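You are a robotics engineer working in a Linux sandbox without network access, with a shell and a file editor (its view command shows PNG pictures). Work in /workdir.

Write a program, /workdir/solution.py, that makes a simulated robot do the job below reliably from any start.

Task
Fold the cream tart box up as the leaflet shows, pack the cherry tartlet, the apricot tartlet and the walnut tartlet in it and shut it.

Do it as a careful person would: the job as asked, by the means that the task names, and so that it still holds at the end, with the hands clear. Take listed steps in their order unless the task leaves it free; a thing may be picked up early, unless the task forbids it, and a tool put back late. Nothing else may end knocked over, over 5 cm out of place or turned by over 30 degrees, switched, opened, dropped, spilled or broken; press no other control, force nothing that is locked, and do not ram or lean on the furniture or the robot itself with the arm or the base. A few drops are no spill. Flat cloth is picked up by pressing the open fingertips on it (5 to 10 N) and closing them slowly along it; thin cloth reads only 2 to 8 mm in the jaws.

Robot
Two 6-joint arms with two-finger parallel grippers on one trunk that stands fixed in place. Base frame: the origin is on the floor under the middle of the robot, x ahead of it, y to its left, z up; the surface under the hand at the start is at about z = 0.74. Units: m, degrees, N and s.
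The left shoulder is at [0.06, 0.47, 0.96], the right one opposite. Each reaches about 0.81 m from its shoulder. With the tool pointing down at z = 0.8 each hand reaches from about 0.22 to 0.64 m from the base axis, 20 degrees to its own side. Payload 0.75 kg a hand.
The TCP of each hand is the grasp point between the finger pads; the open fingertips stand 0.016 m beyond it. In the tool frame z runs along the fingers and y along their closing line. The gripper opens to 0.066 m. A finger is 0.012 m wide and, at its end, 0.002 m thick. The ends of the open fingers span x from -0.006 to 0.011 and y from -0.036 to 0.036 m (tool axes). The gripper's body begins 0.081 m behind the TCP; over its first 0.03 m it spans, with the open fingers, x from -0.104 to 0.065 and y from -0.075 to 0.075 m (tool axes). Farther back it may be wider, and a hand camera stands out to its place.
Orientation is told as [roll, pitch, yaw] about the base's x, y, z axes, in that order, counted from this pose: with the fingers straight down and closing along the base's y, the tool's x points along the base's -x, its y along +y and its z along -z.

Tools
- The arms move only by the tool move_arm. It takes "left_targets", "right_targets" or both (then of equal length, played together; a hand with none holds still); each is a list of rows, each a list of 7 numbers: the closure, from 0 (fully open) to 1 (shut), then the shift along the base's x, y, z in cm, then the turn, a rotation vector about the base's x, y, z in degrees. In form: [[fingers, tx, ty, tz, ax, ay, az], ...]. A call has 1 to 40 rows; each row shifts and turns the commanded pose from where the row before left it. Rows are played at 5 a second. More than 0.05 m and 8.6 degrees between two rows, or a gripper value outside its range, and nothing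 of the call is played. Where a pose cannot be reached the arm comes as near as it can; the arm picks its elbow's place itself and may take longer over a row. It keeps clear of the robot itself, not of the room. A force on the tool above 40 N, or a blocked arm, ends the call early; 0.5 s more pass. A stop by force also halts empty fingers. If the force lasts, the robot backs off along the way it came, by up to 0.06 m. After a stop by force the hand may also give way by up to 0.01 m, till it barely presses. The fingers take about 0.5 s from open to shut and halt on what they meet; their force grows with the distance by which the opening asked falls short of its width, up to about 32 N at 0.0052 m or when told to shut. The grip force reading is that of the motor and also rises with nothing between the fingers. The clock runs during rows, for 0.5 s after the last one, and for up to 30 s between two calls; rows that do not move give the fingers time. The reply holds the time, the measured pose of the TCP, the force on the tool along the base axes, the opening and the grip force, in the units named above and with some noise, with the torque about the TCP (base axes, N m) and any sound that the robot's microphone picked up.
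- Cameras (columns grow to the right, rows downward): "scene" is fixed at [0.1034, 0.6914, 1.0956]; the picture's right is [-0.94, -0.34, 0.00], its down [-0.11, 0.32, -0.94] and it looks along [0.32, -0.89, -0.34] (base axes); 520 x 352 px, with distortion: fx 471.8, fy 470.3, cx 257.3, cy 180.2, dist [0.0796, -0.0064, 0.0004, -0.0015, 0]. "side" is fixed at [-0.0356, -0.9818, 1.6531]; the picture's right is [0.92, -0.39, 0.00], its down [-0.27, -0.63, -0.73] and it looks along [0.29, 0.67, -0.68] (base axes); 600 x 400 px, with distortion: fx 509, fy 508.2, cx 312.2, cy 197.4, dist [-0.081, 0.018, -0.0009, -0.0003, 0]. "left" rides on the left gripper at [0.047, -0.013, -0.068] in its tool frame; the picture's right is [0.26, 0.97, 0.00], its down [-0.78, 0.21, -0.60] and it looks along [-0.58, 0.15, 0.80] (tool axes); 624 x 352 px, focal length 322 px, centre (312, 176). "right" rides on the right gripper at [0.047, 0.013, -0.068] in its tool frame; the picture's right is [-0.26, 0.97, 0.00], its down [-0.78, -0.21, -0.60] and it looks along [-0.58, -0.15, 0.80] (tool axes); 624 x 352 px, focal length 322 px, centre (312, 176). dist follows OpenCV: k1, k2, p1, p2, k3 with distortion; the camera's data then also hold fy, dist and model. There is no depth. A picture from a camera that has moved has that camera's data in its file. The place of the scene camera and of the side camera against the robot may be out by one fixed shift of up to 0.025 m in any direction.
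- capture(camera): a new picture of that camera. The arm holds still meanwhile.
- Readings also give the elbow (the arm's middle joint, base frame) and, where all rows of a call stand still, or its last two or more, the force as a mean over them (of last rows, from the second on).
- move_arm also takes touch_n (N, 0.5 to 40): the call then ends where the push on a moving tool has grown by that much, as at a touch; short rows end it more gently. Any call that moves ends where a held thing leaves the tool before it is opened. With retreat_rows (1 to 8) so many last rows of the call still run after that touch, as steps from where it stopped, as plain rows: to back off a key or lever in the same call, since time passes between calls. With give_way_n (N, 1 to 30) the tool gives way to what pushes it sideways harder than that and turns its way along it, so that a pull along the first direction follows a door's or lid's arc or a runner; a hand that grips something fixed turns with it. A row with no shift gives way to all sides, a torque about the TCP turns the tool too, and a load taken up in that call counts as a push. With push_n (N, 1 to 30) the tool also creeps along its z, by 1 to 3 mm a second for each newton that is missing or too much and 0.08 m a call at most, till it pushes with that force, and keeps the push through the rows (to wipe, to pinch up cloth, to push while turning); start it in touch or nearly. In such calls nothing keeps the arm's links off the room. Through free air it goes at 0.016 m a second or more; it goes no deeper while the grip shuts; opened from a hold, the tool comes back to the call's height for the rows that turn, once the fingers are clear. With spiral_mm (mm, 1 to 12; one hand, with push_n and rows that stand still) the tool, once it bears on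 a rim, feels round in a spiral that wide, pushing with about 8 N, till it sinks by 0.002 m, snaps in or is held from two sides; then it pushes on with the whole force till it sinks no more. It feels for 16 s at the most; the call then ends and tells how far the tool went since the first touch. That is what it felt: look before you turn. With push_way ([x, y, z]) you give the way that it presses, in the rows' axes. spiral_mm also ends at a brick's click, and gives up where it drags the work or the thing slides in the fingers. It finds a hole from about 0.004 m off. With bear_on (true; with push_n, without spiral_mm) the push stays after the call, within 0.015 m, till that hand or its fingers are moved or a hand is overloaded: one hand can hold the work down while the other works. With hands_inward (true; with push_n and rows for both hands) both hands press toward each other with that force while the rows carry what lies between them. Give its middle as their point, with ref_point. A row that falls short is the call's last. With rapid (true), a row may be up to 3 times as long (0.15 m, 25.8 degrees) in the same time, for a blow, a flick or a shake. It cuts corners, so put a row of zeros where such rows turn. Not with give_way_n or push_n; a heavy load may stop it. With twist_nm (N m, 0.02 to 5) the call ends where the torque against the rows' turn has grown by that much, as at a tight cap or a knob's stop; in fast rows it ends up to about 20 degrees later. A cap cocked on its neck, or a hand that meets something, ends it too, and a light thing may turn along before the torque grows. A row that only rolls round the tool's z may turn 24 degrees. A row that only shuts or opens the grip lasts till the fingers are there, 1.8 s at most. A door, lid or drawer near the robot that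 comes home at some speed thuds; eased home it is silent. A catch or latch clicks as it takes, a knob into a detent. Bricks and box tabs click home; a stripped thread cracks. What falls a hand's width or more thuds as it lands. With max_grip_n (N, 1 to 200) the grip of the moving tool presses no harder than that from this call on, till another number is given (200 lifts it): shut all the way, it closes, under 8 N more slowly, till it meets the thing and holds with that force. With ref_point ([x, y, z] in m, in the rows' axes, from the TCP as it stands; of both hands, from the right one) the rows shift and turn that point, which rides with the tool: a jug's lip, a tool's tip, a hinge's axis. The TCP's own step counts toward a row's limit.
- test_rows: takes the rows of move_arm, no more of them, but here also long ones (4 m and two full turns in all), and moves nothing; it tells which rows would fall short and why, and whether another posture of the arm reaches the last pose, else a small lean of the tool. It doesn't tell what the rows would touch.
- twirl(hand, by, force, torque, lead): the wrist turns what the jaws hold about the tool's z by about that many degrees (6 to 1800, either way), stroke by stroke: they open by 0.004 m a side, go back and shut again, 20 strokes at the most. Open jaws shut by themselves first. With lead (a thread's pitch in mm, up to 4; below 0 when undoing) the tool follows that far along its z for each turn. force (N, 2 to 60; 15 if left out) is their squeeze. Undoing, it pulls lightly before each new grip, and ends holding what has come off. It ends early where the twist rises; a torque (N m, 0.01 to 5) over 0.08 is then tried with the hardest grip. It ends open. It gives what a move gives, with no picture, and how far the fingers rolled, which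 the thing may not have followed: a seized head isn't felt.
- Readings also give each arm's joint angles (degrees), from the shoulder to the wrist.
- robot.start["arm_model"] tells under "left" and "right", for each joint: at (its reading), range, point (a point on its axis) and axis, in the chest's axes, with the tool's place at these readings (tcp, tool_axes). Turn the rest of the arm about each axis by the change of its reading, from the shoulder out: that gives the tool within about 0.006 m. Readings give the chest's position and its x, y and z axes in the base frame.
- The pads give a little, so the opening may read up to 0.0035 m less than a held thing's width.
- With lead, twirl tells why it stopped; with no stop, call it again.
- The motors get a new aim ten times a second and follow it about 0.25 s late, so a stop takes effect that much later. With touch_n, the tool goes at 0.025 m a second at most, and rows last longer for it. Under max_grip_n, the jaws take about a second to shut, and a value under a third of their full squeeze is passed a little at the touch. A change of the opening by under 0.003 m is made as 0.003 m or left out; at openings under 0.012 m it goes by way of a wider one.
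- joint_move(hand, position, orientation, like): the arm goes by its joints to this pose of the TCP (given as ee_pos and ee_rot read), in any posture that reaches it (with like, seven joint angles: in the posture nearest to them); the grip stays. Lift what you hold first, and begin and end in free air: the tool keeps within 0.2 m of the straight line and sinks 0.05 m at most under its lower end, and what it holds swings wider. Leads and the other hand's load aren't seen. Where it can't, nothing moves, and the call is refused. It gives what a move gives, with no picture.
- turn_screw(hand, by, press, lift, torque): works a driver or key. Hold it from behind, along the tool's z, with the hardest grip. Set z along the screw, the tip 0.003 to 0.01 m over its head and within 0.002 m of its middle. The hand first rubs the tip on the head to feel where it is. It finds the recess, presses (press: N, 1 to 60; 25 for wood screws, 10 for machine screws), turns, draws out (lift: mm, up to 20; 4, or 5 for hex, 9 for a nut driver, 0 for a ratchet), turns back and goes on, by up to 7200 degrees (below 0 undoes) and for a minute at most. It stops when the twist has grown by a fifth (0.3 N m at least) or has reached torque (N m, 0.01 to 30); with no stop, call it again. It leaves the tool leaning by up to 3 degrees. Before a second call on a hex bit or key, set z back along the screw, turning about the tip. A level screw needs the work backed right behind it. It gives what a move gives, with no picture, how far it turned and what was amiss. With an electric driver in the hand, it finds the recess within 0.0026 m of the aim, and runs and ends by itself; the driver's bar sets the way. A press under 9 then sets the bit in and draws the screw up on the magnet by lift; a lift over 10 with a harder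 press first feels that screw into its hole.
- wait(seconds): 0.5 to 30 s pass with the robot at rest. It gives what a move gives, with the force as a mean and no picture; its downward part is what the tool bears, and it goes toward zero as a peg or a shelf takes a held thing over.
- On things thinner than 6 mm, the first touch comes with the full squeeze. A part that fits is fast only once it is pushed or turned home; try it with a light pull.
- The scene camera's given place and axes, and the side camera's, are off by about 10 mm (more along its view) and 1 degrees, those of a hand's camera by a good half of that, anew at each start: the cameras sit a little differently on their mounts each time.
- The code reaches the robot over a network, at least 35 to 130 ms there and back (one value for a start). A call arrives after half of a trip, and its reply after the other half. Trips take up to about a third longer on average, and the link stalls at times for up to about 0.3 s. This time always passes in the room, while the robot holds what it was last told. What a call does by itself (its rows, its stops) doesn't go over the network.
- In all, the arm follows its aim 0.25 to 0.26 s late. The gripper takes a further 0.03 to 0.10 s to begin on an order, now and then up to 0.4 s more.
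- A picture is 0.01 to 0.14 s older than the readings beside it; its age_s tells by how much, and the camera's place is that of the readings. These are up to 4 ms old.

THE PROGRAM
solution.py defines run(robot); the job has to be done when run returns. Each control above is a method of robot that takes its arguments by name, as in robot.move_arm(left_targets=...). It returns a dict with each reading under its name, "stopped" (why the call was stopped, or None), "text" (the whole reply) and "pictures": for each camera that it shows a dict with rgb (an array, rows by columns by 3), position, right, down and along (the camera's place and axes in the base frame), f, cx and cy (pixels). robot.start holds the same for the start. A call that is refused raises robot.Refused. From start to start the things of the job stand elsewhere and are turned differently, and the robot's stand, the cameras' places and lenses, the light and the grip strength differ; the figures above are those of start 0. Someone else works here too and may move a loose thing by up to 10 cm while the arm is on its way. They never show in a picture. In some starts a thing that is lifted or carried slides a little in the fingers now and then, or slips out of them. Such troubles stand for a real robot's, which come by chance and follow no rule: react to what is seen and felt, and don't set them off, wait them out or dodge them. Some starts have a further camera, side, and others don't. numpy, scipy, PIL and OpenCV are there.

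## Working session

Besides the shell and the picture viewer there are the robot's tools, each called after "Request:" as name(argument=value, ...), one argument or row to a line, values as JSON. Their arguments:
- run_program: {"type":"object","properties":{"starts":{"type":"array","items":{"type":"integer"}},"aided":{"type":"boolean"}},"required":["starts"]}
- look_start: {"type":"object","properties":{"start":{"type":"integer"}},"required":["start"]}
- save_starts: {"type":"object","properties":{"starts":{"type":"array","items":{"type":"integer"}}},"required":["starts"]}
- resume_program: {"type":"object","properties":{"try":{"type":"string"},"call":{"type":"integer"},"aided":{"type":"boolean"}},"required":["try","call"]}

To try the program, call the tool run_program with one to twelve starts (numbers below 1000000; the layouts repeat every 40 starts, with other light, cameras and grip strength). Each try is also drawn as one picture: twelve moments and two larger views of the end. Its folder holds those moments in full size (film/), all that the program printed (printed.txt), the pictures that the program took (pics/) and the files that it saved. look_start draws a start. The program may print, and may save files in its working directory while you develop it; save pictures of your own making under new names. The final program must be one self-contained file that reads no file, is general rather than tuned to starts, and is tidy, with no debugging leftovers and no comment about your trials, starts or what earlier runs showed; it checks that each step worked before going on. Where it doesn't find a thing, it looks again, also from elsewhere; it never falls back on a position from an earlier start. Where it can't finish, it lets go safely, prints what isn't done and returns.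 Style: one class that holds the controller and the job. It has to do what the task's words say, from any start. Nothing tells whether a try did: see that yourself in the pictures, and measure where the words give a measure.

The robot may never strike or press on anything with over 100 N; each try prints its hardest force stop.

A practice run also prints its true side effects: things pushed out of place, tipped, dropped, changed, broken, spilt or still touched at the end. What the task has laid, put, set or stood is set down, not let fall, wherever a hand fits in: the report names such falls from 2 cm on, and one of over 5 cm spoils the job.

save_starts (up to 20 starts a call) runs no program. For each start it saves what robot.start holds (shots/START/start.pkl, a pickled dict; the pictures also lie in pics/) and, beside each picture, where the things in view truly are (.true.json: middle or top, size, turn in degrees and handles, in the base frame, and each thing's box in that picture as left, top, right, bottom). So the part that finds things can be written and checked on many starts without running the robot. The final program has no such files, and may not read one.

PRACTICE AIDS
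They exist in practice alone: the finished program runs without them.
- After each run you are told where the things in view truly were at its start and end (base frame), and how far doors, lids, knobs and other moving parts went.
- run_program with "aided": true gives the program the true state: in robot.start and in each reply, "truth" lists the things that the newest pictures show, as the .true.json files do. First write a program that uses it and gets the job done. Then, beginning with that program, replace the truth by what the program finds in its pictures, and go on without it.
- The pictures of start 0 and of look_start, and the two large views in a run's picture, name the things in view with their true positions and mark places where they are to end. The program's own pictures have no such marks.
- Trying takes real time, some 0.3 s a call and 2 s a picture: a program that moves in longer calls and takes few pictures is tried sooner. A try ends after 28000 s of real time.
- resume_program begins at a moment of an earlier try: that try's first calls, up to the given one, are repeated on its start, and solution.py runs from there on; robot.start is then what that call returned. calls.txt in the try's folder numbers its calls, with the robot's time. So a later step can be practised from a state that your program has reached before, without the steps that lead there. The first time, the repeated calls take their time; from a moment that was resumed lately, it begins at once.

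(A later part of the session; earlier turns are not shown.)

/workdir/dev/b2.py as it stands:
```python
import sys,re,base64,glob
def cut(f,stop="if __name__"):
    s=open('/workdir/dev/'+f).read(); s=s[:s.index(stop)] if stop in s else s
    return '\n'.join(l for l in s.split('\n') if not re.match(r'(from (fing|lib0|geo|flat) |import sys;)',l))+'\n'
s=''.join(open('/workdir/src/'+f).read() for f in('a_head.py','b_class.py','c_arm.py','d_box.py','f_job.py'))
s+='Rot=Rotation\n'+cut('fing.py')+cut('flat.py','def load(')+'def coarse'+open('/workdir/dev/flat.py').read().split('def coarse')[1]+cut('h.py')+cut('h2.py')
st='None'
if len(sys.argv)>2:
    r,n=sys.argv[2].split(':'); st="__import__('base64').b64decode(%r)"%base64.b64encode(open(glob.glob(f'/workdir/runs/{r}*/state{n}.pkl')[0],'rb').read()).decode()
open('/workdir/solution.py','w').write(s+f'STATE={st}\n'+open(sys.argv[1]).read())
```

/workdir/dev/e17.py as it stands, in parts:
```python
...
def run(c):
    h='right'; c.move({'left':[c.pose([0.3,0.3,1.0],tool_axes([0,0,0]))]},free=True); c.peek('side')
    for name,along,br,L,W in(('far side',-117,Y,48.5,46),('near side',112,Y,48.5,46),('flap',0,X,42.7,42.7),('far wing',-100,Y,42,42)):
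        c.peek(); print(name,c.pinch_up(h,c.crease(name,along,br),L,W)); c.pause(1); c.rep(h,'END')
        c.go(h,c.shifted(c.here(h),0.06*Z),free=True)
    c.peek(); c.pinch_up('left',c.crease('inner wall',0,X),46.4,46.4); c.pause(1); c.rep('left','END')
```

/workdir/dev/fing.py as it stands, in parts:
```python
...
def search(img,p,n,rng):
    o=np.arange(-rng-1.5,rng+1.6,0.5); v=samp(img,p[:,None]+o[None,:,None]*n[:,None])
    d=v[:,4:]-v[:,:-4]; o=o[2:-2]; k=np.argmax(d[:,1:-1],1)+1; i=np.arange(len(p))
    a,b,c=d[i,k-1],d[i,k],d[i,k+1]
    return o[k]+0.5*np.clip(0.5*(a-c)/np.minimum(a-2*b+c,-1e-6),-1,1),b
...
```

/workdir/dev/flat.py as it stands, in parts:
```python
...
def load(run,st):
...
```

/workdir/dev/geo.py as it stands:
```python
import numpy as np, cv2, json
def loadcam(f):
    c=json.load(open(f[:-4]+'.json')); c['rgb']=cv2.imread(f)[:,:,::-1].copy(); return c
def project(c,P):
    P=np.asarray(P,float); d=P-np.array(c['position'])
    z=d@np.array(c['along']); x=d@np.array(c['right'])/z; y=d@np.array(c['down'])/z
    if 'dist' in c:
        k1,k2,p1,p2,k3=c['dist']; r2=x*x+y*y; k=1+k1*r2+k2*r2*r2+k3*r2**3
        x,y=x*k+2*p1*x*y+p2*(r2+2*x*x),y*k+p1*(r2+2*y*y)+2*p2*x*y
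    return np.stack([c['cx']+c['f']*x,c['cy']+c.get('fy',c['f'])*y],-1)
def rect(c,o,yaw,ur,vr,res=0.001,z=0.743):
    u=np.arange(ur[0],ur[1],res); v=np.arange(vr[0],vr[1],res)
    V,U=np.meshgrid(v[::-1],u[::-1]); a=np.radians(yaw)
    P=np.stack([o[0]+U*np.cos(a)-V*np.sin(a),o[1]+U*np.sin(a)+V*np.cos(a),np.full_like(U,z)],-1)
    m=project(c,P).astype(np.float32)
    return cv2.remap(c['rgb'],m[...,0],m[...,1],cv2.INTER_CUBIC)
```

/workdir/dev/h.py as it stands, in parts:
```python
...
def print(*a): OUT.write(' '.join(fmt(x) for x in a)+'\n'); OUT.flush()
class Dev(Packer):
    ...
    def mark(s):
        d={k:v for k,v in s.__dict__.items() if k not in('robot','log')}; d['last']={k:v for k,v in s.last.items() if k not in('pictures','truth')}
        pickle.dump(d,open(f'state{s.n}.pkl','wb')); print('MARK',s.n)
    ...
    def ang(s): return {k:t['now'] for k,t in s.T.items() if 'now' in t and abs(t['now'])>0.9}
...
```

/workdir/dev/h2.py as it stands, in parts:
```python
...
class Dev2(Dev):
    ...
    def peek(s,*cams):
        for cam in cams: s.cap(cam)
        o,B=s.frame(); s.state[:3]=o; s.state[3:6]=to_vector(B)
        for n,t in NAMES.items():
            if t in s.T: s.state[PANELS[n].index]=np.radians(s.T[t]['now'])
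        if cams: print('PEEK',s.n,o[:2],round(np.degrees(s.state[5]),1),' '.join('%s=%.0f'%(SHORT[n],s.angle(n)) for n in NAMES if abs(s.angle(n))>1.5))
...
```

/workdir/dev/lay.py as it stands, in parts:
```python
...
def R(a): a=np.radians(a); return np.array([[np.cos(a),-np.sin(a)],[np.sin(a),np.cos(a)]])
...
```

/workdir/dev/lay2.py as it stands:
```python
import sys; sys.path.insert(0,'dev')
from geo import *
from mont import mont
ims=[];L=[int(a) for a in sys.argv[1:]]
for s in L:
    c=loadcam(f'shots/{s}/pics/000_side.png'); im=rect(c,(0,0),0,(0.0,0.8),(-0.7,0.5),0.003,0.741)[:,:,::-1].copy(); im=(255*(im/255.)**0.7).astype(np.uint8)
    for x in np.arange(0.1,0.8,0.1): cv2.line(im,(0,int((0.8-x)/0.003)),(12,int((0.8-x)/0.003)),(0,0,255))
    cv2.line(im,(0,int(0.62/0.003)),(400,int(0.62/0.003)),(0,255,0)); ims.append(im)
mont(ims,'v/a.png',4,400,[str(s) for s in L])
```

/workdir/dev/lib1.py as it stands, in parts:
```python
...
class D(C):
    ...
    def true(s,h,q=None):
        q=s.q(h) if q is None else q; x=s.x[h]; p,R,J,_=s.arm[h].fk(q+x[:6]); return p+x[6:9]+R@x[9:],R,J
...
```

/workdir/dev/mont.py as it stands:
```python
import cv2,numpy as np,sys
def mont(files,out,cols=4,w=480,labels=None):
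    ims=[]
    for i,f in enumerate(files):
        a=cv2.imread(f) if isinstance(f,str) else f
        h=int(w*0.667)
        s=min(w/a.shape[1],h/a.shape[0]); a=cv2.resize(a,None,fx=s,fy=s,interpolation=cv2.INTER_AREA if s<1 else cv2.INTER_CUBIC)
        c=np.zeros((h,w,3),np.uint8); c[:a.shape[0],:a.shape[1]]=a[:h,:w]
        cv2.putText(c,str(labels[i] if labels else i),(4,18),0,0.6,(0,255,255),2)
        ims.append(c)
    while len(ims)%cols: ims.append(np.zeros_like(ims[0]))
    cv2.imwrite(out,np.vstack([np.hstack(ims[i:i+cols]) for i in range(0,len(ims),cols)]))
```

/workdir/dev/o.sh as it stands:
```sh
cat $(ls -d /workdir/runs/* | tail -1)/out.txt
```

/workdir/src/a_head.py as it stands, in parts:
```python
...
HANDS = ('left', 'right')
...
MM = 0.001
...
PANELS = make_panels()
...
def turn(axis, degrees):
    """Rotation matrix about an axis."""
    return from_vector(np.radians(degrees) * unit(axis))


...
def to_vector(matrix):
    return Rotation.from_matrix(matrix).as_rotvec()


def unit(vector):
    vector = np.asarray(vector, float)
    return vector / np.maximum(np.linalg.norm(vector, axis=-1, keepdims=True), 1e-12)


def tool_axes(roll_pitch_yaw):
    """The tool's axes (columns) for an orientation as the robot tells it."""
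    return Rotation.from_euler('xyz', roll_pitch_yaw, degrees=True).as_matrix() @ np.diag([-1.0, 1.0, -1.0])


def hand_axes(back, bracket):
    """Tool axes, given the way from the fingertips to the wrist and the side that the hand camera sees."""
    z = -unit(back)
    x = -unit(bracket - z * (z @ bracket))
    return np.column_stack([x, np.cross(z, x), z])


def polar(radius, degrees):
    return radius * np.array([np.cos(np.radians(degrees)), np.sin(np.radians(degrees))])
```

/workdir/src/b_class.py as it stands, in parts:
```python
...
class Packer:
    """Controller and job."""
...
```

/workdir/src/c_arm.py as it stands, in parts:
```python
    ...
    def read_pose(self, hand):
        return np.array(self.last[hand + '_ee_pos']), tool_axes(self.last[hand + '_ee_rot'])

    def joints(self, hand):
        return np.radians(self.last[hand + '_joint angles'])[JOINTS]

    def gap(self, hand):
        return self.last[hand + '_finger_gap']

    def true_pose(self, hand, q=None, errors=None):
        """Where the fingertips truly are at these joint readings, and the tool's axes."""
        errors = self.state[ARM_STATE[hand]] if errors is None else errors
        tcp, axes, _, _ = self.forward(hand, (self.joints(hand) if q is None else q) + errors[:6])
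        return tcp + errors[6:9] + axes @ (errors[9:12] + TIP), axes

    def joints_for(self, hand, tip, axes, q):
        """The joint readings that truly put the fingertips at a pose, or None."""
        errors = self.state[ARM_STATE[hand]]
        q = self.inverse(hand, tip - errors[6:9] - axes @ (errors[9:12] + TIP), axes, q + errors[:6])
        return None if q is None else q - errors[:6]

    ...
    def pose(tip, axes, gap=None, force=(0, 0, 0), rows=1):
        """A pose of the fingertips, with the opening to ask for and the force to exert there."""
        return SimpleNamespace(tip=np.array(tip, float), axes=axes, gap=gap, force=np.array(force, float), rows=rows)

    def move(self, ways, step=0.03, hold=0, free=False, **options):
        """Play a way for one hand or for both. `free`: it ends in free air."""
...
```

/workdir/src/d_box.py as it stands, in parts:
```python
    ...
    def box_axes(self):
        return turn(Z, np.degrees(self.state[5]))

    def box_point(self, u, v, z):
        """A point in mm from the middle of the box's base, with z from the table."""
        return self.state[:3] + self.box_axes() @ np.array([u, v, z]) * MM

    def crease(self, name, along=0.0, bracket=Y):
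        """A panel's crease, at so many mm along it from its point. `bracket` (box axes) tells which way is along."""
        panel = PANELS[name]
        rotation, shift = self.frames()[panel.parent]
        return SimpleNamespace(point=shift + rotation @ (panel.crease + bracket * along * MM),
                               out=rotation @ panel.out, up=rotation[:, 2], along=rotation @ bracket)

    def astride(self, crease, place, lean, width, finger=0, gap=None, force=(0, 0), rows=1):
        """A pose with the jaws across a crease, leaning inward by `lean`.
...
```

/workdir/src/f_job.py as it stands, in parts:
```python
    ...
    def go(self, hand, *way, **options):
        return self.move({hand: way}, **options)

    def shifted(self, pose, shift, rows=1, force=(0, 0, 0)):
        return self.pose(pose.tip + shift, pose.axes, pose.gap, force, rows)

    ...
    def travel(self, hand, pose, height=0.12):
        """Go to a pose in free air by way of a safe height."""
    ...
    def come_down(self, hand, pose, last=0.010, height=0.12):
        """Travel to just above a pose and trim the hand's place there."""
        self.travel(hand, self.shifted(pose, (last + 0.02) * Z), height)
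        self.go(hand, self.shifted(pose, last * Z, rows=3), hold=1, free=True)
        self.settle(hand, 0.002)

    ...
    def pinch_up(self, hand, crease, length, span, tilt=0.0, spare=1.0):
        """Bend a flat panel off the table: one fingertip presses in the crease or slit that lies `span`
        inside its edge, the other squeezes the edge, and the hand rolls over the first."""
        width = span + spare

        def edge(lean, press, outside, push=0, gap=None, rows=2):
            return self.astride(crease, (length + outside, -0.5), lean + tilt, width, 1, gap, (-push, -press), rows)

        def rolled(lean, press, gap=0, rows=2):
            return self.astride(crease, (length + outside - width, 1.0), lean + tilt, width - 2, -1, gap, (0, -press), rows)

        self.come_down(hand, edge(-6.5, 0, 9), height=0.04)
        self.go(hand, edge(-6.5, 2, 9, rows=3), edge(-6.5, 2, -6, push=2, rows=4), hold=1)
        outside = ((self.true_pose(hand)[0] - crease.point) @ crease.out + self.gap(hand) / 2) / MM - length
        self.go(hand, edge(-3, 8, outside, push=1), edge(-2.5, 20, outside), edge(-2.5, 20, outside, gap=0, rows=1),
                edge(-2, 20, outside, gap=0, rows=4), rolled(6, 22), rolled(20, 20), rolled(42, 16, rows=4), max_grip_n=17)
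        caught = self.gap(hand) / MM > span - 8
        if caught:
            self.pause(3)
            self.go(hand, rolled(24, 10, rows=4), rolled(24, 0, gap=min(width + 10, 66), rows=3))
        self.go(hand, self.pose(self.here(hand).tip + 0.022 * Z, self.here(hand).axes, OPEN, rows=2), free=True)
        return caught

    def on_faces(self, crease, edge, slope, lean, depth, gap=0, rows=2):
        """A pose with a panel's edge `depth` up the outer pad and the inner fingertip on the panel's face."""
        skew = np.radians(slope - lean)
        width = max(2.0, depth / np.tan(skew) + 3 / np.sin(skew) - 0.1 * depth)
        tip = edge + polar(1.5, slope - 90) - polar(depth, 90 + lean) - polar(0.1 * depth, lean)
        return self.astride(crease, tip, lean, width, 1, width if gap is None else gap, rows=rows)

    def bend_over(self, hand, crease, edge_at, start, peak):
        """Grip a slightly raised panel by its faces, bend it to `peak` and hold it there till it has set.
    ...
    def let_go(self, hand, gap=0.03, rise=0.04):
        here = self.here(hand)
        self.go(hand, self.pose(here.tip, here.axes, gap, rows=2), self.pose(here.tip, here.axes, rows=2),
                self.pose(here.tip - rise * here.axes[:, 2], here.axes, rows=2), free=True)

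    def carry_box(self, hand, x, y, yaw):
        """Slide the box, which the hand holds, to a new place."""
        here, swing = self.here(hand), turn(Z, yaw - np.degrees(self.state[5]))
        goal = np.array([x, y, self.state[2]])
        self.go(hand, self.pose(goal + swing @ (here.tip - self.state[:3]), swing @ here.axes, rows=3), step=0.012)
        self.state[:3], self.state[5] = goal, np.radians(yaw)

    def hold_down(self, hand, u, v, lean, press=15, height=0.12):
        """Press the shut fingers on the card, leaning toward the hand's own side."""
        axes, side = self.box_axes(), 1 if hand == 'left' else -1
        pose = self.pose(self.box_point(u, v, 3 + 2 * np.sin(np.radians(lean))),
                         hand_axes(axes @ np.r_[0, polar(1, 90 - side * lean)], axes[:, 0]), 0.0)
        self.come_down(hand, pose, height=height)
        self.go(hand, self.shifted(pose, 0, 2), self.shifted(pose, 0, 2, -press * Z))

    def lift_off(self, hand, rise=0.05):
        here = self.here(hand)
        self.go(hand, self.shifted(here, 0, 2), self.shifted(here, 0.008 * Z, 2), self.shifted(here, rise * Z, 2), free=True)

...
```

Request:
resume_program(
  try="015_start8",
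  call=20,
  aided=true,
)

```text
start 8: the program ran to its end; ended at 64 s after 17 calls; force stops 0; side effects: tart box right front ear is still touched; picture: runs/036_start8/film.png
truly, at the start (base frame, m): cream tart box middle [0.391, -0.061, 0.741], turned 169.0 degrees; cherry tartlet middle [0.416, 0.274, 0.754], turned -110.0 degrees; cream tart box inside top [0.391, -0.063, 0.743], turned 169.0 degrees; apricot tartlet middle [0.492, 0.242, 0.754], turned -70.0 degrees; walnut tartlet middle [0.567, 0.21, 0.754], turned -30.0 degrees; cream tart box right side middle [0.271, -0.039, 0.741], turned to 0.0 degrees (shut 90.0, open 0.0); cream tart box back wall middle [0.37, -0.176, 0.741], turned to -0.0 degrees (shut 90.0, open 0.0); black baking tray middle [0.492, 0.242, 0.746], turned -110.0 degrees; cream tart box right back ear middle [0.25, -0.153, 0.741], turned to 0.0 degrees (shut 90.0, open 0.0); cream tart box inner wall middle [0.423, 0.109, 0.741], turned to 0.0 degrees (shut 90.0, open 0.0); cream tart box front wall middle [0.413, 0.054, 0.741], turned to -0.0 degrees (shut 90.0, open 0.0); cream tart box right front ear middle [0.292, 0.077, 0.741], turned to -0.0 degrees (shut 90.0, open 0.0); cream tart box left side middle [0.512, -0.083, 0.741], turned to 0.0 degrees (shut 90.0, open 0.0); cream tart box wall top middle [0.418, 0.082, 0.741], turned to -0.0 degrees (shut 90.0, open 0.0); cream tart box left back ear middle [0.491, -0.198, 0.741], turned to 0.0 degrees (shut 90.0, open 0.0); cream tart box lid middle [0.35, -0.285, 0.741], turned to 0.0 degrees (shut 90.0, open 0.0)
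truly, at the end (base frame, m): cream tart box middle [0.394, -0.065, 0.742], turned 166.0 degrees; cherry tartlet middle [0.416, 0.274, 0.754], turned -110.0 degrees; cream tart box inside top [0.393, -0.067, 0.743], turned 166.0 degrees; apricot tartlet middle [0.492, 0.242, 0.754], turned -70.0 degrees; walnut tartlet middle [0.567, 0.21, 0.754], turned -30.0 degrees; cream tart box right front ear middle [0.304, 0.079, 0.742], turned to -0.0 degrees (shut 90.0, open 0.0); cream tart box right side middle [0.275, -0.035, 0.742], turned to -0.0 degrees (shut 90.0, open 0.0); cream tart box front wall middle [0.422, 0.048, 0.742], turned to 0.0 degrees (shut 90.0, open 0.0); cream tart box wall top middle [0.429, 0.076, 0.742], turned to 0.0 degrees (shut 90.0, open 0.0); cream tart box inner wall middle [0.436, 0.103, 0.742], turned to -0.0 degrees (shut 90.0, open 0.0); cream tart box right back ear middle [0.246, -0.147, 0.742], turned to 0.3 degrees (shut 90.0, open 0.0); cream tart box left front ear middle [0.539, 0.019, 0.752], turned to 4.1 degrees (shut 90.0, open 0.0); black baking tray middle [0.492, 0.242, 0.746], turned -110.0 degrees; cream tart box back wall middle [0.365, -0.178, 0.742], turned to -0.0 degrees (shut 90.0, open 0.0); cream tart box left side middle [0.511, -0.095, 0.75], turned to 19.7 degrees (shut 90.0, open 0.0); cream tart box left back ear middle [0.482, -0.207, 0.75], turned to 0.4 degrees (shut 90.0, open 0.0)
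truly, parts that move: cream tart box right side turns from 90 (shut) to 0 (open) degrees: 0 at the start, 0 to 0 on the way, -0 at the end; cream tart box back wall turns from 90 (shut) to 0 (open) degrees: -0 at the start, -0.2 to -0 on the way, -0 at the end; cream tart box right back ear turns from 90 (shut) to 0 (open) degrees: 0 at the start, 0 to 0.3 on the way, 0.3 at the end; cream tart box inner wall turns from 90 (shut) to 0 (open) degrees: 0 at the start, 0 to 0 on the way, -0 at the end; cream tart box front wall turns from 90 (shut) to 0 (open) degrees: -0 at the start, -0 to -0 on the way, 0 at the end; cream tart box right front ear turns from 90 (shut) to 0 (open) degrees: -0 at the start, -0 to 0.1 on the way, -0 at the end; cream tart box left side turns from 90 (shut) to 0 (open) degrees: 0 at the start, 0 to 40.1 on the way, 19.7 at the end; cream tart box wall top turns from 90 (shut) to 0 (open) degrees: -0 at the start, -0 to -0 on the way, 0 at the end
```

```bash
cd /workdir; sh dev/o.sh
```

```text
PEEK 22 [0.391 -0.061] -10.7 
25  r [118 -117 5] e [1 0 1] F [8 4 0] g 47.1 1   | [-3 0 0]  
26  r [110 -120 17] e [-1 -3 -1] F [-4 -3 26] g 43.3 15   | [-1 4 -3]  fs=40 fbe=-2
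28  r [119 -118 14] e [4 -1 2] F [-2 -2 4] g 56.4 0   | [-4 1 -1]  fs=20
far side True
30 END r [116 -118 33] e [1 -1 0] F [3 5 -4] g 65.9 0   | [-7 1 -1]  fbe=0
37  r [-106 108 2] e [11 -4 -1] F [-3 -13 3] g 47.1 1   | [11 -4 -2]  ffe=4
olution.py", line 379, in pinch_up
    self.go(hand, edge(-3, 8, outside, push=1), edge(-2.5, 20, outside), edge(-2.5, 20, outside, gap=0, rows=1),
    ~~~~~~~^^^^^^^^^^^^^^^^^^^^^^^^^^^^^^^^^^^^^^^^^^^^^^^^^^^^^^^^^^^^^^^^^^^^^^^^^^^^^^^^^^^^^^^^^^^^^^^^^^^^^
            edge(-2, 20, outside, gap=0, rows=4), rolled(6, 22), rolled(20, 20), rolled(42, 16, rows=4), max_grip_n=17)
            ^^^^^^^^^^^^^^^^^^^^^^^^^^^^^^^^^^^^^^^^^^^^^^^^^^^^^^^^^^^^^^^^^^^^^^^^^^^^^^^^^^^^^^^^^^^^^^^^^^^^^^^^^^^
  File "solution.py", line 637, in go
    r=s.move({h:list(way)},**kw)
  File "solution.py", line 248, in move
    plans = {hand: self.plan_rows(hand, way, step) for hand, way in ways.items()}
                   ~~~~~~~~~~~~~~^^^^^^^^^^^^^^^^^
  File "solution.py", line 224, in plan_rows
    raise RuntimeError('the %s arm cannot reach there' % hand)
RuntimeError: the right arm cannot reach there

MARK 37
```

```bash
cd /workdir; cat > dev/off.py <<'E'
import pickle,types,numpy as np,glob
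src=''.join(open(f).read() for f in sorted(glob.glob('/workdir/src/*.py')))
exec(src)
np.set_printoptions(suppress=True,linewidth=200,precision=3)
def packer(n=8):
    return Packer(types.SimpleNamespace(start=pickle.load(open(f'/workdir/shots/{n}/start.pkl','rb'))))
def seed(c,h,p):
    a=c.arms[h]; d=p.tip-a.points[0]; hd=np.arctan2(d[1],d[0]); R=p.axes
    tilt=Rotation.align_vectors([R[:,2]],[-Z])[0]; lv=tilt.inv().as_matrix()@R
    return hd,(np.arctan2(-lv[1,0],-lv[0,0])-hd+np.pi)%(2*np.pi)-np.pi
def margin(c,h,poses):
    m=99; q=None; lim=c.arms[h].limits
    for p in poses:
        if q is None:
            hd,roll=seed(c,h,p); q=np.array([hd*(1 if h=='right' else -1),0.7,1.5,0,0.8,-roll*(1 if h=='right' else -1)])
        q=c.joints_for(h,p.tip,p.axes,q)
        if q is None: return -1
        m=min(m,np.degrees(np.minimum(q-lim[:,0],lim[:,1]-q)).min(),np.degrees(q[2])-20)
    return m
E
cat > /tmp/t.py <<'E'
exec(open('/workdir/dev/off.py').read())
c=packer()
for h in HANDS:
    print(np.degrees(c.arms[h].limits).T, np.degrees(c.joints(h)), c.true_pose(h)[0]); print(c.arms[h].points.T); print(c.arms[h].axes.T)
    print(margin(c,h,[c.pose(*c.true_pose(h))]), np.degrees(seed(c,h,c.pose(*c.true_pose(h)))))
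E
python3 /tmp/t.py; python3 dev/lay2.py 0 1 2 3 4 5 6 7 8 9 10 11
```

```text
[[-175. -104.    2. -175. -105. -175.]
 [ 175.   70.  178.  175.  126.  175.]] [35.3  4.9 96.6  0.  79.7 35.1] [0.361 0.254 0.979]
[[0.06  0.06  0.129 0.289 0.369 0.367]
 [0.47  0.47  0.421 0.308 0.251 0.253]
 [0.912 0.96  1.254 1.214 1.194 1.089]]
[[ 0.     0.577  0.577 -0.8    0.577  0.018]
 [ 0.     0.817  0.817  0.566  0.817 -0.012]
 [-1.     0.     0.     0.2   -0.001  1.   ]]
46.30000576728139 [-35.691  35.54 ]
[[-175. -104.    2. -175. -105. -175.]
 [ 175.   70.  178.  175.  126.  175.]] [54.4 27.8 61.7 -0.1 91.9 54. ] [ 0.34  -0.074  0.985]
[[ 0.06   0.06   0.172  0.289  0.347  0.345]
 [-0.47  -0.47  -0.313 -0.15  -0.069 -0.071]
 [ 0.912  0.96   1.198  1.199  1.2    1.096]]
[[ 0.    -0.813 -0.813  0.582 -0.813 -0.014]
 [ 0.     0.582  0.582  0.813  0.582 -0.021]
 [ 1.     0.     0.     0.008 -0.001 -1.   ]]
34.10005575046292 [ 54.769 -54.422]
```

View /workdir/v/a.png

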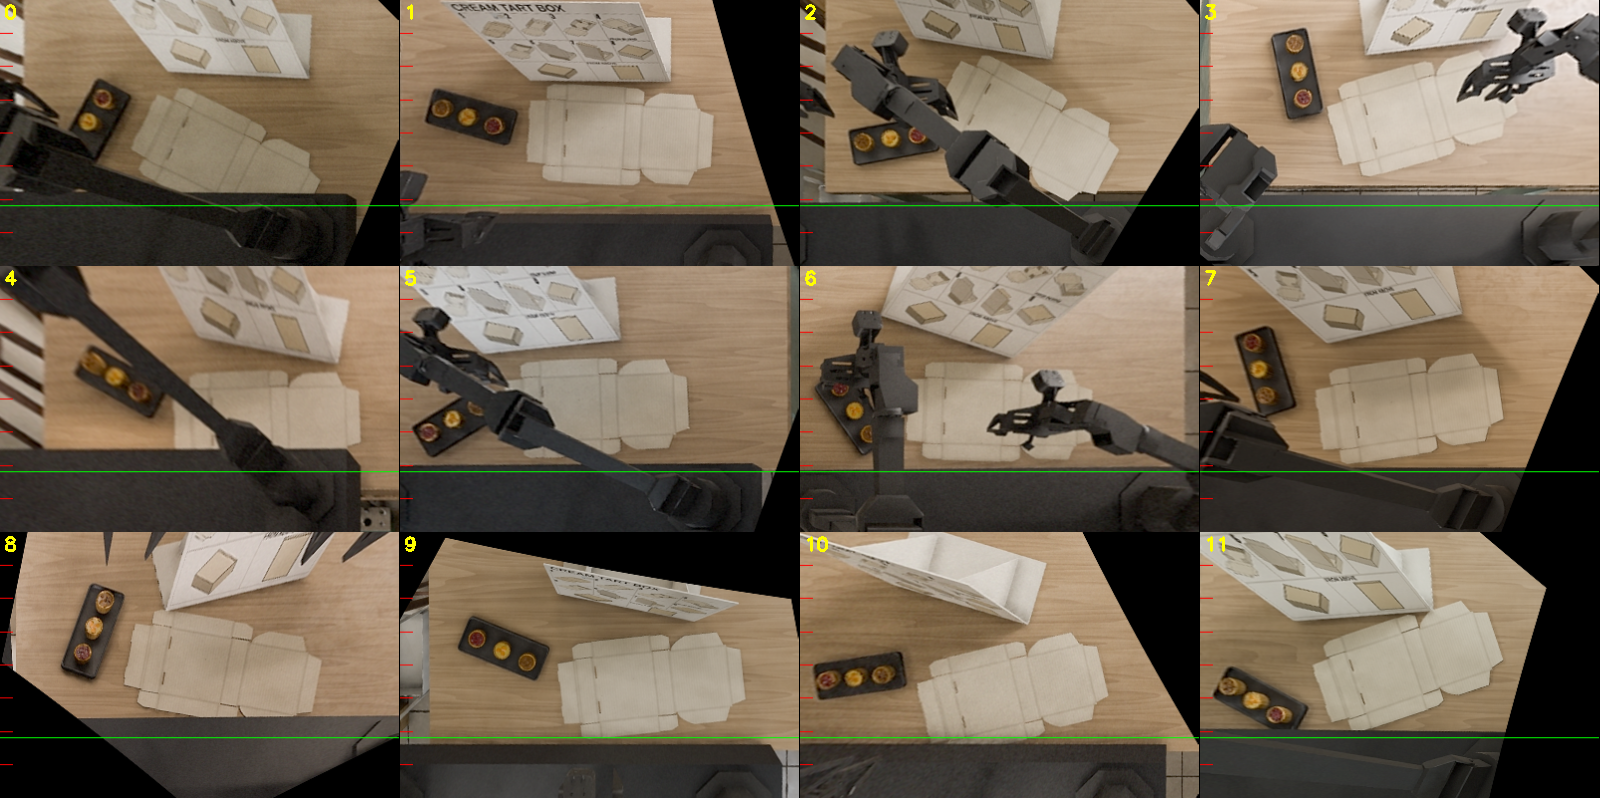

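```bash
cd /workdir; cat > /tmp/t.py <<'E'
exec(open('/workdir/dev/off.py').read())
c=packer()
def setbox(x,y,yaw,**ang):
    c.state[:20]=0; c.state[:3]=x,y,0.74; c.state[5]=np.radians(yaw)
    for k,v in ang.items(): c.state[PANELS[k.replace('_',' ')].index]=np.radians(v)
def pinch(name,along,br,L):
    cr=c.crease(name,along,br); return [c.astride(cr,(L+9,0),-7,50,1)]+[c.astride(cr,(0,1),l,46,-1) for l in(10,25,42)]
def bend(name,along,br,L):
    cr=c.crease(name,along,br); return [c.astride(cr,(L+9,0),-8,66,1)]+[c.on_faces(cr,polar(L,s),s,np.interp(s,[20,55,95,135],[-7,0,12,47]),15) for s in(55,95,115,135)]
def ear(name,flip):
    panel=PANELS[name]; cr=c.crease(name,30,PANELS[panel.parent].out); pl=np.column_stack([cr.out,cr.up])
    return [c.pose(cr.point+0.04*pl@polar(1,a),hand_axes(cr.along,flip*pl@polar(1,a))) for a in(0,35,70,105,142)]
def hold(u,v,lean,side):
    A=c.box_axes(); return [c.pose(c.box_point(u,v,3),hand_axes(A@np.r_[0,polar(1,90-side*lean)],A[:,0]))]
tests={'farP':('right',lambda:pinch('far side',-117,Y,48.5)),'farB':('right',lambda:bend('far side',-50,Y,50)),
'nearP':('right',lambda:pinch('near side',-117,Y,48.5)),'nearPf':('right',lambda:pinch('near side',112,Y,48.5)),'nearB':('right',lambda:bend('near side',0,Y,50)),
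'IW.r':('right',lambda:pinch('inner wall',0,X,46)+bend('inner wall',0,X,46)),'IW.l':('left',lambda:pinch('inner wall',0,X,46)+bend('inner wall',0,X,46)),
'flap':('right',lambda:pinch('flap',0,X,43)+bend('flap',0,X,43)),'flap-':('right',lambda:pinch('flap',0,-X,43)+bend('flap',0,-X,43)),
'ffe':('right',lambda:ear('far front ear',1)),'nfe':('right',lambda:ear('near front ear',-1)),'fbe':('right',lambda:ear('far back ear',-1)),'nbe':('right',lambda:ear('near back ear',1)),
'ffe.l':('left',lambda:ear('far front ear',-1)),'nfe.l':('left',lambda:ear('near front ear',1)),
'hold170':('left',lambda:hold(0,170,45,1)),'hold50':('left',lambda:hold(0,50,35,1)),'roll.l':('left',lambda:hold(0,70,0,1)),'roll.r':('right',lambda:hold(0,115,-35,-1))}
print('x y yaw '+' '.join(tests))
for yaw in(-15,0,15):
  for x in(0.33,0.37,0.41):
    for y in(-0.2,-0.13,-0.06):
        out=[]
        for k,(h,f) in tests.items():
            setbox(x,y,yaw,**(dict(far_side=80,near_side=80) if k[:3] in('ffe','nfe','fbe','nbe') else {})); out.append(('%%%dd'%len(k))%margin(c,h,f()))
        print(x,'%.2f'%y,'%3d'%yaw,*out)
E
python3 /tmp/t.py
```

```text
x y yaw farP farB nearP nearPf nearB IW.r IW.l flap flap- ffe nfe fbe nbe ffe.l nfe.l hold170 hold50 roll.l roll.r
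0.33 -0.20 -15   37   33    29     20    28   10   -1   24    -1  -1  -1  41  -1    -1    -1      16     -1     -1     -1
0.33 -0.13 -15   34   28    38     10    22   -1   -1   21    -1  -1  -1  36  -1    -1    19      22     13     -1     -1
0.33 -0.06 -15   29   21    33     -1    14   -1   -1   22    -1  -1  -1  30  -1    -1    25      27     22     16     -1
0.37 -0.20 -15   32   27    33     15    24   -1   -1   32    -1  -1  -1  36  -1    -1    -1      11     -1     -1     -1
0.37 -0.13 -15   29   22    34      3    18   -1   -1   29    -1  -1  -1  31  -1    -1    15      18      8     -1     -1
0.37 -0.06 -15   24   14    30     -1     9   -1   -1   30     2  -1  -1  24  -1    -1    28      23     18     10     -1
0.41 -0.20 -15   27   21    34     10    19   -1   -1   36    -1  -1  -1  30   7    -1    -1       4     -1     -1     -1
0.41 -0.13 -15   23   15    31     -1    12   -1   -1   33    -1  -1  -1  25  -1    -1    10      13     -1     -1     -1
0.41 -0.06 -15   17    5    26     -1    -1   -1   -1   28     5  -1  -1  17  -1    -1    25      18     13     -1     -1
0.33 -0.20   0   31   28    24     21    26   15   -1   39    -1  -1  -1  37  16    -1    -1      24      7     -1      4
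0.33 -0.13   0   27   22    35     11    20   -1   -1   36    -1  -1  -1  31   8    -1     3      30     19     -1     -1
0.33 -0.06   0   21   13    30     -1    11   -1   -1   32    -1  -1  -1  24   4    -1     3      34     27     18     -1
0.37 -0.20   0   26   22    29     17    22   10   -1   36    -1  -1  -1  31  28    -1    -1      21     -1     -1     -1
0.37 -0.13   0   21   15    32      6    15   -1   -1   33    -1  -1  -1  26  17    -1     8      27     15     -1     -1
0.37 -0.06   0   14    4    26     -1     4   -1   -1   29    -1  -1  -1  17  12    -1     9      31     24     13     -1
0.41 -0.20   0   19   15    31     12    17    2   -1   33    -1  -1  -1  25  35    -1    -1      17     -1     -1     -1
0.41 -0.13   0   14    6    28     -1     9   -1   -1   30    -1  -1  -1  19  26    -1     3      23     10     -1     -1
0.41 -0.06   0    5   -1    22     -1    -1   -1   -1   25    -1  -1  -1   8  20    -1    14      28     19      7     -1
0.33 -0.20  15   23   24    23     24    25   21   -1   37    -1  -1  -1  31  25    -1    -1      28     11     -1     12
0.33 -0.13  15   20   16    32     14    18    6   -1   34    -1  -1  -1  26  34    -1    -1      34     22      4     -1
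0.33 -0.06  15   11    3    27     -1     8   -1   -1   29    -1  -1  -1  17  31    11    -1      31     30     20     -1
0.37 -0.20  15   19   17    30     20    20   18   -1   33    -1  -1  -1  25  32    -1    -1      26      6     -1      8
0.37 -0.13  15   13    8    28     10    13   -1   -1   30    -1  -1  -1  19  40    -1    -1      32     19     -1     -1
0.37 -0.06  15   -1   -1    23     -1    -1   -1   -1   26    -1  -1  -1   9  40    -1    -1      36     27     16     -1
0.41 -0.20  15   11    9    28     16    15   13   -1   29    -1  -1  -1  18  39    -1    -1      24     -1     -1      3
0.41 -0.13  15   -1   -1    24      4     6   -1   -1   26    -1  -1  -1  10  47    -1    -1      29     15     -1     -1
0.41 -0.06  15   -1   -1    18     -1    -1   -1   -1   21    -1  -1  -1  -1  41    -1    -1      34     23     10     -1
```

```bash
cd /workdir; cat > dev/e18.py <<'E'
import re
@guard
def run(c):
    h='right'; c.move({'left':[c.pose([0.3,0.3,1.0],tool_axes([0,0,0]))]},free=True); c.quiet=True
    for y in(-0.1,-0.33):
      for yaw in(90,45,0,-45,-90):
        c.travel(h,c.pose([0.36,y,0.86],tool_axes([0,0,yaw]),0.05)); out=[]
        for z,lean in((0.755,0),(0.755,7),(0.755,12),(0.785,0),(0.785,10),(0.84,0),(0.9,0)):
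            p,R=c.read_pose(h); R2=turn(Y,-lean)@tool_axes([0,0,yaw]); d=100*(np.array([0.34,y,z])-p)
            rows=[[0.25,*d,*np.degrees(to_vector(R2@R.T))]]+[[0.25,-0.5,0,0,0,0,0]]*39
            t=c.robot.test_rows(right_targets=[[float(v) for v in r] for r in rows])['text']; m=re.search(r'\(row (\d+): ([^;]*);',t)
            out.append('%.3f%s'%(0.34-0.005*(int(m[1])-2),'' if 'body' in m[2] else m[2]) if m else 'ok')
        print(y,yaw,*out)
E
python3 dev/b2.py dev/e18.py 015:20; sed -i "s/'ffe':('right',lambda:ear('far front ear',1)),'nfe':('right',lambda:ear('near front ear',-1))/'ffe':('right',lambda:ear('far front ear',-1)),'nfe':('right',lambda:ear('near front ear',1))/; s/far_side=80,near_side=80/far_side=90,near_side=90/; s/in(-0.2,-0.13,-0.06)/in(-0.26,-0.21)/; s/in(-15,0,15)/in(-12,0,12)/; s/in(0.33,0.37,0.41)/in(0.36,0.39)/" /tmp/t.py; python3 /tmp/t.py
```

```text
x y yaw farP farB nearP nearPf nearB IW.r IW.l flap flap- ffe nfe fbe nbe ffe.l nfe.l hold170 hold50 roll.l roll.r
0.36 -0.26 -12   34   31    21     23    28   18   -1   36    -1  24  38  44  26    -1    -1       6     -1     -1      7
0.36 -0.21 -12   33   28    29     18    25    9   -1   34    -1  17  32  42  32    -1    -1      13     -1     -1     -1
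0.39 -0.26 -12   30   26    25     20    25   14   -1   39    -1  18  36  41  31    -1    -1      -1     -1     -1     -1
0.39 -0.21 -12   29   24    33     14    22   -1   -1   37    -1  11  30  38  37    -1    -1       9     -1     -1     -1
0.36 -0.26   0   28   27    20     25    27   22   -1   39    -1  24  42  42  28    -1    -1      15     -1     -1     12
0.36 -0.21   0   28   24    26     20    24   14   -1   38    -1  17  36  39  33    -1    -1      21     -1     -1     -1
0.39 -0.26   0   25   23    25     22    24   19   -1   36    -1  20  39  38  34    -1    -1      12     -1     -1      9
0.39 -0.21   0   23   20    30     16    20    9   -1   35    -1  12  34  35  38    -1    -1      18     -1     -1     -1
0.36 -0.26  12   25   24    21     27    26   27   -1   36    -1  26  46  38  33    -1    -1      20     -1     -1     18
0.36 -0.21  12   23   21    26     22    23   19   -1   35    -1  19  40  36  37    -1    -1      25      4     -1      9
0.39 -0.26  12   20   20    27     24    23   24   -1   34    -1  22  43  33  39    -1    -1      18     -1     -1     15
0.39 -0.21  12   18   15    31     19    19   16   -1   33    -1  14  38  31  42    -1    -1      23     -1     -1      6
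```

Request:
resume_program(
  try="015_start8",
  call=20,
  aided=true,
)

```text
start 8: the program ran to its end; ended at 67 s after 81 calls; force stops 0; side effects: none; picture: runs/037_start8/film.png
truly, at the start (base frame, m): cream tart box middle [0.391, -0.061, 0.741], turned 169.0 degrees; cherry tartlet middle [0.416, 0.274, 0.754], turned -110.0 degrees; cream tart box inside top [0.391, -0.063, 0.743], turned 169.0 degrees; apricot tartlet middle [0.492, 0.242, 0.754], turned -70.0 degrees; walnut tartlet middle [0.567, 0.21, 0.754], turned -30.0 degrees; cream tart box right side middle [0.271, -0.039, 0.741], turned to 0.0 degrees (shut 90.0, open 0.0); cream tart box back wall middle [0.37, -0.176, 0.741], turned to -0.0 degrees (shut 90.0, open 0.0); black baking tray middle [0.492, 0.242, 0.746], turned -110.0 degrees; cream tart box right back ear middle [0.25, -0.153, 0.741], turned to 0.0 degrees (shut 90.0, open 0.0); cream tart box inner wall middle [0.423, 0.109, 0.741], turned to 0.0 degrees (shut 90.0, open 0.0); cream tart box front wall middle [0.413, 0.054, 0.741], turned to -0.0 degrees (shut 90.0, open 0.0); cream tart box right front ear middle [0.292, 0.077, 0.741], turned to -0.0 degrees (shut 90.0, open 0.0); cream tart box left side middle [0.512, -0.083, 0.741], turned to 0.0 degrees (shut 90.0, open 0.0); cream tart box wall top middle [0.418, 0.082, 0.741], turned to -0.0 degrees (shut 90.0, open 0.0); cream tart box left back ear middle [0.491, -0.198, 0.741], turned to 0.0 degrees (shut 90.0, open 0.0); cream tart box lid middle [0.35, -0.285, 0.741], turned to 0.0 degrees (shut 90.0, open 0.0)
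truly, at the end (base frame, m): cream tart box middle [0.391, -0.061, 0.741], turned 169.0 degrees; cherry tartlet middle [0.416, 0.274, 0.754], turned -110.0 degrees; cream tart box inside top [0.391, -0.063, 0.743], turned 169.0 degrees; apricot tartlet middle [0.492, 0.242, 0.754], turned -70.0 degrees; walnut tartlet middle [0.567, 0.21, 0.754], turned -30.0 degrees; cream tart box lid middle [0.35, -0.285, 0.741], turned to 0.0 degrees (shut 90.0, open 0.0); cream tart box lid flap middle [0.33, -0.391, 0.741], turned to 0.0 degrees (shut 90.0, open 0.0); cream tart box left lid wing middle [0.46, -0.309, 0.741], turned to 0.0 degrees (shut 90.0, open 0.0); cream tart box right lid wing middle [0.238, -0.268, 0.741], turned to 0.0 degrees (shut 90.0, open 0.0); cream tart box back wall middle [0.37, -0.176, 0.741], turned to -0.0 degrees (shut 90.0, open 0.0); cream tart box left back ear middle [0.491, -0.198, 0.741], turned to 0.0 degrees (shut 90.0, open 0.0); cream tart box right back ear middle [0.25, -0.153, 0.741], turned to 0.0 degrees (shut 90.0, open 0.0); cream tart box left side middle [0.512, -0.083, 0.741], turned to 0.0 degrees (shut 90.0, open 0.0); black baking tray middle [0.492, 0.242, 0.746], turned -110.0 degrees; cream tart box right side middle [0.271, -0.039, 0.741], turned to 0.0 degrees (shut 90.0, open 0.0); cream tart box right front ear middle [0.292, 0.077, 0.741], turned to -0.0 degrees (shut 90.0, open 0.0)
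truly, parts that move: cream tart box right side turns from 90 (shut) to 0 (open) degrees: 0 at the start, 0 to 0 on the way, 0 at the end; cream tart box back wall turns from 90 (shut) to 0 (open) degrees: -0 at the start, -0 to -0 on the way, -0 at the end; cream tart box right back ear turns from 90 (shut) to 0 (open) degrees: 0 at the start, 0 to 0 on the way, 0 at the end; cream tart box inner wall turns from 90 (shut) to 0 (open) degrees: 0 at the start, 0 to 0 on the way, 0 at the end; cream tart box front wall turns from 90 (shut) to 0 (open) degrees: -0 at the start, -0 to -0 on the way, -0 at the end; cream tart box right front ear turns from 90 (shut) to 0 (open) degrees: -0 at the start, -0 to -0 on the way, -0 at the end; cream tart box left side turns from 90 (shut) to 0 (open) degrees: 0 at the start, 0 to 0 on the way, 0 at the end; cream tart box wall top turns from 90 (shut) to 0 (open) degrees: -0 at the start, -0 to -0 on the way, -0 at the end
```

```bash
cd /workdir; sh dev/o.sh
```

```text
-0.1 90 0.250 0.260 0.270 0.225 0.235 0.205 ok
-0.1 45 0.230 0.245 0.255 0.225 0.235 0.200 ok
-0.1 0 0.205 0.240 0.250 0.195 0.205 ok ok
-0.1 -45 0.230 0.245 0.255 0.220 0.235 ok ok
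-0.1 -90 0.230 0.260 0.270 0.225 0.235 ok ok
-0.33 90 0.250 0.265 0.270 0.225 0.235 0.205 ok
-0.33 45 0.235 0.245 0.255 0.225 0.235 0.200 ok
-0.33 0 0.235 0.250 0.255 0.200 0.210 0.185 ok
-0.33 -45 0.240 0.250 0.255 0.230 0.240 0.200 ok
-0.33 -90 0.250 0.265 0.270 0.230 0.235 0.205 ok
MARK 31
```

```bash
cd /workdir; cat > /tmp/t2.py <<'E'
import json,glob,numpy as np
ps=json.load(open('dev/poses.json'))
def R(a): a=np.radians(a); return np.array([[np.cos(a),-np.sin(a)],[np.sin(a),np.cos(a)]])
o=[]
for s in range(40):
    T={}
    for f in glob.glob(f'shots/{s}/pics/*.true.json'):
        for t in json.load(open(f))['things']: T[t['name']]=t
    t=T.get('black baking tray'); 
    C=np.array([[-1,-1],[1,-1],[1,1],[-1,1]])*np.array(t['size'][:2])/2@R(t['yaw']).T+t['centre'][:2]; k=C[:,1].argmin()
    d=[np.hypot(v['centre'][0]-0.06,v['centre'][1]-0.47) for n,v in T.items() if 'tartlet' in n]
    o.append('%d:(%.0f,%.0f,%.0f) tray(%.0f,%.0f) r%.0f-%.0f%s'%(s,100*ps[str(s)]['c'][0],100*ps[str(s)]['c'][1],ps[str(s)]['yaw'],100*C[k,0],100*C[k,1],100*min(d),100*max(d),' L%s'%(T['tart box leaflet']['centre'][:2]+T['tart box leaflet']['size']+[T['tart box leaflet']['yaw']]) if 'tart box leaflet' in T else ''))
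print('; '.join(o))
E
python3 /tmp/t2.py
```

```text
Traceback (most recent call last):
  File "/tmp/t2.py", line 10, in <module>
    C=np.array([[-1,-1],[1,-1],[1,1],[-1,1]])*np.array(t['size'][:2])/2@R(t['yaw']).T+t['centre'][:2]; k=C[:,1].argmin()
                                                       ~^^^^^^^^
TypeError: 'NoneType' object is not subscriptable
```

```bash
cd /workdir; sed -i "s/^    t=T.get('black baking tray'); /    t=T.get('black baking tray')\n    if t is None: o.append('%d:none'%s); continue/" /tmp/t2.py; python3 /tmp/t2.py
```

```text
0:(33,-13,-26) tray(49,8) r36-52; 1:(40,-8,-3) tray(47,15) r43-45; 2:(46,-13,-28) tray(35,6) r37-49; 3:none; 4:(34,-23,2) tray(43,-1) r51-54; 5:none; 6:(35,-3,-2) tray(28,22) r29-37; 7:(37,-6,8) tray(38,20) r40-53; 8:(39,-6,-11) tray(60,15) r41-57; 9:(33,-18,6) tray(45,5) r47-50; 10:(29,-6,14) tray(33,18) r30-39; 11:(36,-6,19) tray(26,17) r26-29; 12:(36,-6,-4) tray(48,18) r29-45; 13:(33,-4,-7) tray(37,15) r31-43; 14:(45,-24,2) tray(45,-3) r51-56; 15:(47,-16,-13) tray(56,5) r45-58; 16:(35,-14,4) tray(39,7) r31-47 L[0.632, -0.087, 0.42, 0.193, 0.265, -94.0]; 17:(42,-7,-14) tray(64,11) r48-64; 18:(34,-16,-6) tray(45,4) r45-51; 19:(34,-6,-17) tray(31,18) r35-46; 20:(33,-16,-12) tray(46,3) r38-53 L[0.654, -0.265, 0.42, 0.193, 0.265, -84.0]; 21:(36,-15,7) tray(58,5) r45-60; 22:(46,-11,-2) tray(41,11) r33-47; 23:(34,-7,-11) tray(39,15) r33-45; 24:(35,-6,14) tray(23,14) r32-37; 25:(32,-17,-1) tray(49,4) r39-56; 26:(33,-16,-3) tray(24,5) r38-39 L[0.646, -0.131, 0.42, 0.193, 0.265, -83.0]; 27:none; 28:(36,-4,-16) tray(25,17) r33-46; 29:(37,-12,-6) tray(25,8) r40-51; 30:(39,-19,-0) tray(45,1) r48-53; 31:(36,-4,16) tray(32,16) r27-32; 32:none; 33:(33,-11,11) tray(46,6) r35-52; 34:(29,-17,-1) tray(32,6) r41-44; 35:none; 36:(40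,-14,-10) tray(55,8) r41-57; 37:(34,-17,-10) tray(33,8) r37-47; 38:(34,-15,-5) tray(19,10) r35-45; 39:none
```

```bash
cd /workdir; python3 - <<'E'
s=open('src/f_job.py').read()
a=s.index("        self.come_down(hand, edge(-6.5"); b=s.index("        self.go(hand, edge(-3, 8")
s=s[:a]+'''        self.come_down(hand, edge(-6, 0, 8), height=0.04)
        self.go(hand, edge(-6, 2, 8, rows=3))
        for push in (0.5, 2, 4):
            self.go(hand, edge(-6, 2, -6, push, rows=3), hold=1)
            outside = ((self.true_pose(hand)[0] - crease.point) @ crease.out + self.gap(hand) / 2) / MM - length
            if outside < -3:
                break
'''+s[b:]
s=s.replace('''    def hold_down(''','''    def drag(self, hand, x, y, v=-40):
        """Slide the box over the table under the pressing fingertips."""
        pose = self.pose(self.box_point(0, v, 3), self.box_axes() @ tool_axes([0, 0, 90]), 0.04)
        shift = np.array([x, y, self.state[2]]) - self.state[:3]
        self.come_down(hand, pose)
        self.go(hand, self.shifted(pose, 0, 2, -8 * Z), self.shifted(pose, 0, 1, 2 * unit(shift) - 8 * Z),
                self.shifted(pose, shift, 3, 2 * unit(shift) - 8 * Z), step=0.015)
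        self.state[:2] += (self.true_pose(hand)[0] - pose.tip)[:2]
        self.arms[hand].aim.tip[:2] = self.true_pose(hand)[0][:2]
        self.lift_off(hand)

    def hold_down(''')
open('src/f_job.py','w').write(s)
E
cat > dev/e19.py <<'E'
@guard
def run(c):
    h='right'; c.move({'left':[c.pose([0.3,0.3,1.0],tool_axes([0,0,0]))]},free=True); c.peek('side')
    c.drag(h,0.37,-0.2); c.peek('side')
    for side,a1,a2,goal in(('far',-117,-50,(0.405,-0.23,-10)),('near',112,20,(0.36,-0.23,0))):
        if not c.pinch_up(h,c.crease(side+' side',a1),48.5,46): return
        c.peek()
        if not c.bend_over(h,c.crease(side+' side',a2),lambda a:polar(50.4,a),20,135): return
        c.carry_box(h,*goal); c.let_go(h); c.peek('side'); c.mark()
E
python3 dev/b2.py dev/e19.py 015:20
```

```text
(no output)
```

Request:
resume_program(
  try="015_start8",
  call=20,
  aided=true,
)

```text
start 8: the program ran to its end; ended at 143 s after 46 calls; force stops 0; side effects: none; picture: runs/038_start8/film.png
truly, at the start (base frame, m): cream tart box middle [0.391, -0.061, 0.741], turned 169.0 degrees; cherry tartlet middle [0.416, 0.274, 0.754], turned -110.0 degrees; cream tart box inside top [0.391, -0.063, 0.743], turned 169.0 degrees; apricot tartlet middle [0.492, 0.242, 0.754], turned -70.0 degrees; walnut tartlet middle [0.567, 0.21, 0.754], turned -30.0 degrees; cream tart box right side middle [0.271, -0.039, 0.741], turned to 0.0 degrees (shut 90.0, open 0.0); cream tart box back wall middle [0.37, -0.176, 0.741], turned to -0.0 degrees (shut 90.0, open 0.0); black baking tray middle [0.492, 0.242, 0.746], turned -110.0 degrees; cream tart box right back ear middle [0.25, -0.153, 0.741], turned to 0.0 degrees (shut 90.0, open 0.0); cream tart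 box inner wall middle [0.423, 0.109, 0.741], turned to 0.0 degrees (shut 90.0, open 0.0); cream tart box front wall middle [0.413, 0.054, 0.741], turned to -0.0 degrees (shut 90.0, open 0.0); cream tart box right front ear middle [0.292, 0.077, 0.741], turned to -0.0 degrees (shut 90.0, open 0.0); cream tart box left side middle [0.512, -0.083, 0.741], turned to 0.0 degrees (shut 90.0, open 0.0); cream tart box wall top middle [0.418, 0.082, 0.741], turned to -0.0 degrees (shut 90.0, open 0.0); cream tart box left back ear middle [0.491, -0.198, 0.741], turned to 0.0 degrees (shut 90.0, open 0.0); cream tart box lid middle [0.35, -0.285, 0.741], turned to 0.0 degrees (shut 90.0, open 0.0)
truly, at the end (base frame, m): cream tart box middle [0.364, -0.227, 0.742], turned -179.0 degrees; cherry tartlet middle [0.416, 0.274, 0.754], turned -110.0 degrees; cream tart box inside top [0.364, -0.229, 0.743], turned -179.0 degrees; apricot tartlet middle [0.492, 0.242, 0.754], turned -70.0 degrees; walnut tartlet middle [0.567, 0.21, 0.754], turned -30.0 degrees; cream tart box right side middle [0.262, -0.229, 0.766], turned to 80.1 degrees (shut 90.0, open 0.0); cream tart box right front ear middle [0.26, -0.111, 0.766], turned to -1.3 degrees (shut 90.0, open 0.0); cream tart box right back ear middle [0.264, -0.345, 0.766], turned to -1.3 degrees (shut 90.0, open 0.0); cream tart box front wall middle [0.363, -0.111, 0.742], turned to -0.0 degrees (shut 90.0, open 0.0); cream tart box wall top middle [0.362, -0.082, 0.742], turned to 0.1 degrees (shut 90.0, open 0.0); cream tart box back wall middle [0.366, -0.344, 0.741], turned to 0.0 degrees (shut 90.0, open 0.0); cream tart box inner wall middle [0.362, -0.054, 0.742], turned to -0.0 degrees (shut 90.0, open 0.0);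 cream tart box left side middle [0.466, -0.226, 0.766], turned to 79.8 degrees (shut 90.0, open 0.0); cream tart box left front ear middle [0.465, -0.108, 0.766], turned to -1.2 degrees (shut 90.0, open 0.0); cream tart box left back ear middle [0.469, -0.342, 0.766], turned to -1.2 degrees (shut 90.0, open 0.0); cream tart box right lid wing middle [0.255, -0.461, 0.742], turned to 0.1 degrees (shut 90.0, open 0.0)
truly, parts that move: cream tart box right side turns from 90 (shut) to 0 (open) degrees: 0 at the start, 0 to 135.8 on the way, 80.1 at the end; cream tart box back wall turns from 90 (shut) to 0 (open) degrees: -0 at the start, -1 to 0.2 on the way, 0 at the end; cream tart box right back ear turns from 90 (shut) to 0 (open) degrees: 0 at the start, -2 to 0.4 on the way, -1.3 at the end; cream tart box inner wall turns from 90 (shut) to 0 (open) degrees: 0 at the start, 0 to 0 on the way, -0 at the end; cream tart box front wall turns from 90 (shut) to 0 (open) degrees: -0 at the start, -0 to 0.6 on the way, -0 at the end; cream tart box right front ear turns from 90 (shut) to 0 (open) degrees: -0 at the start, -1.9 to 7.4 on the way, -1.3 at the end; cream tart box left side turns from 90 (shut) to 0 (open) degrees: 0 at the start, 0 to 136 on the way, 79.8 at the end; cream tart box wall top turns from 90 (shut) to 0 (open) degrees: -0 at the start, -0 to 0.1 on the way, 0.1 at the end
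```

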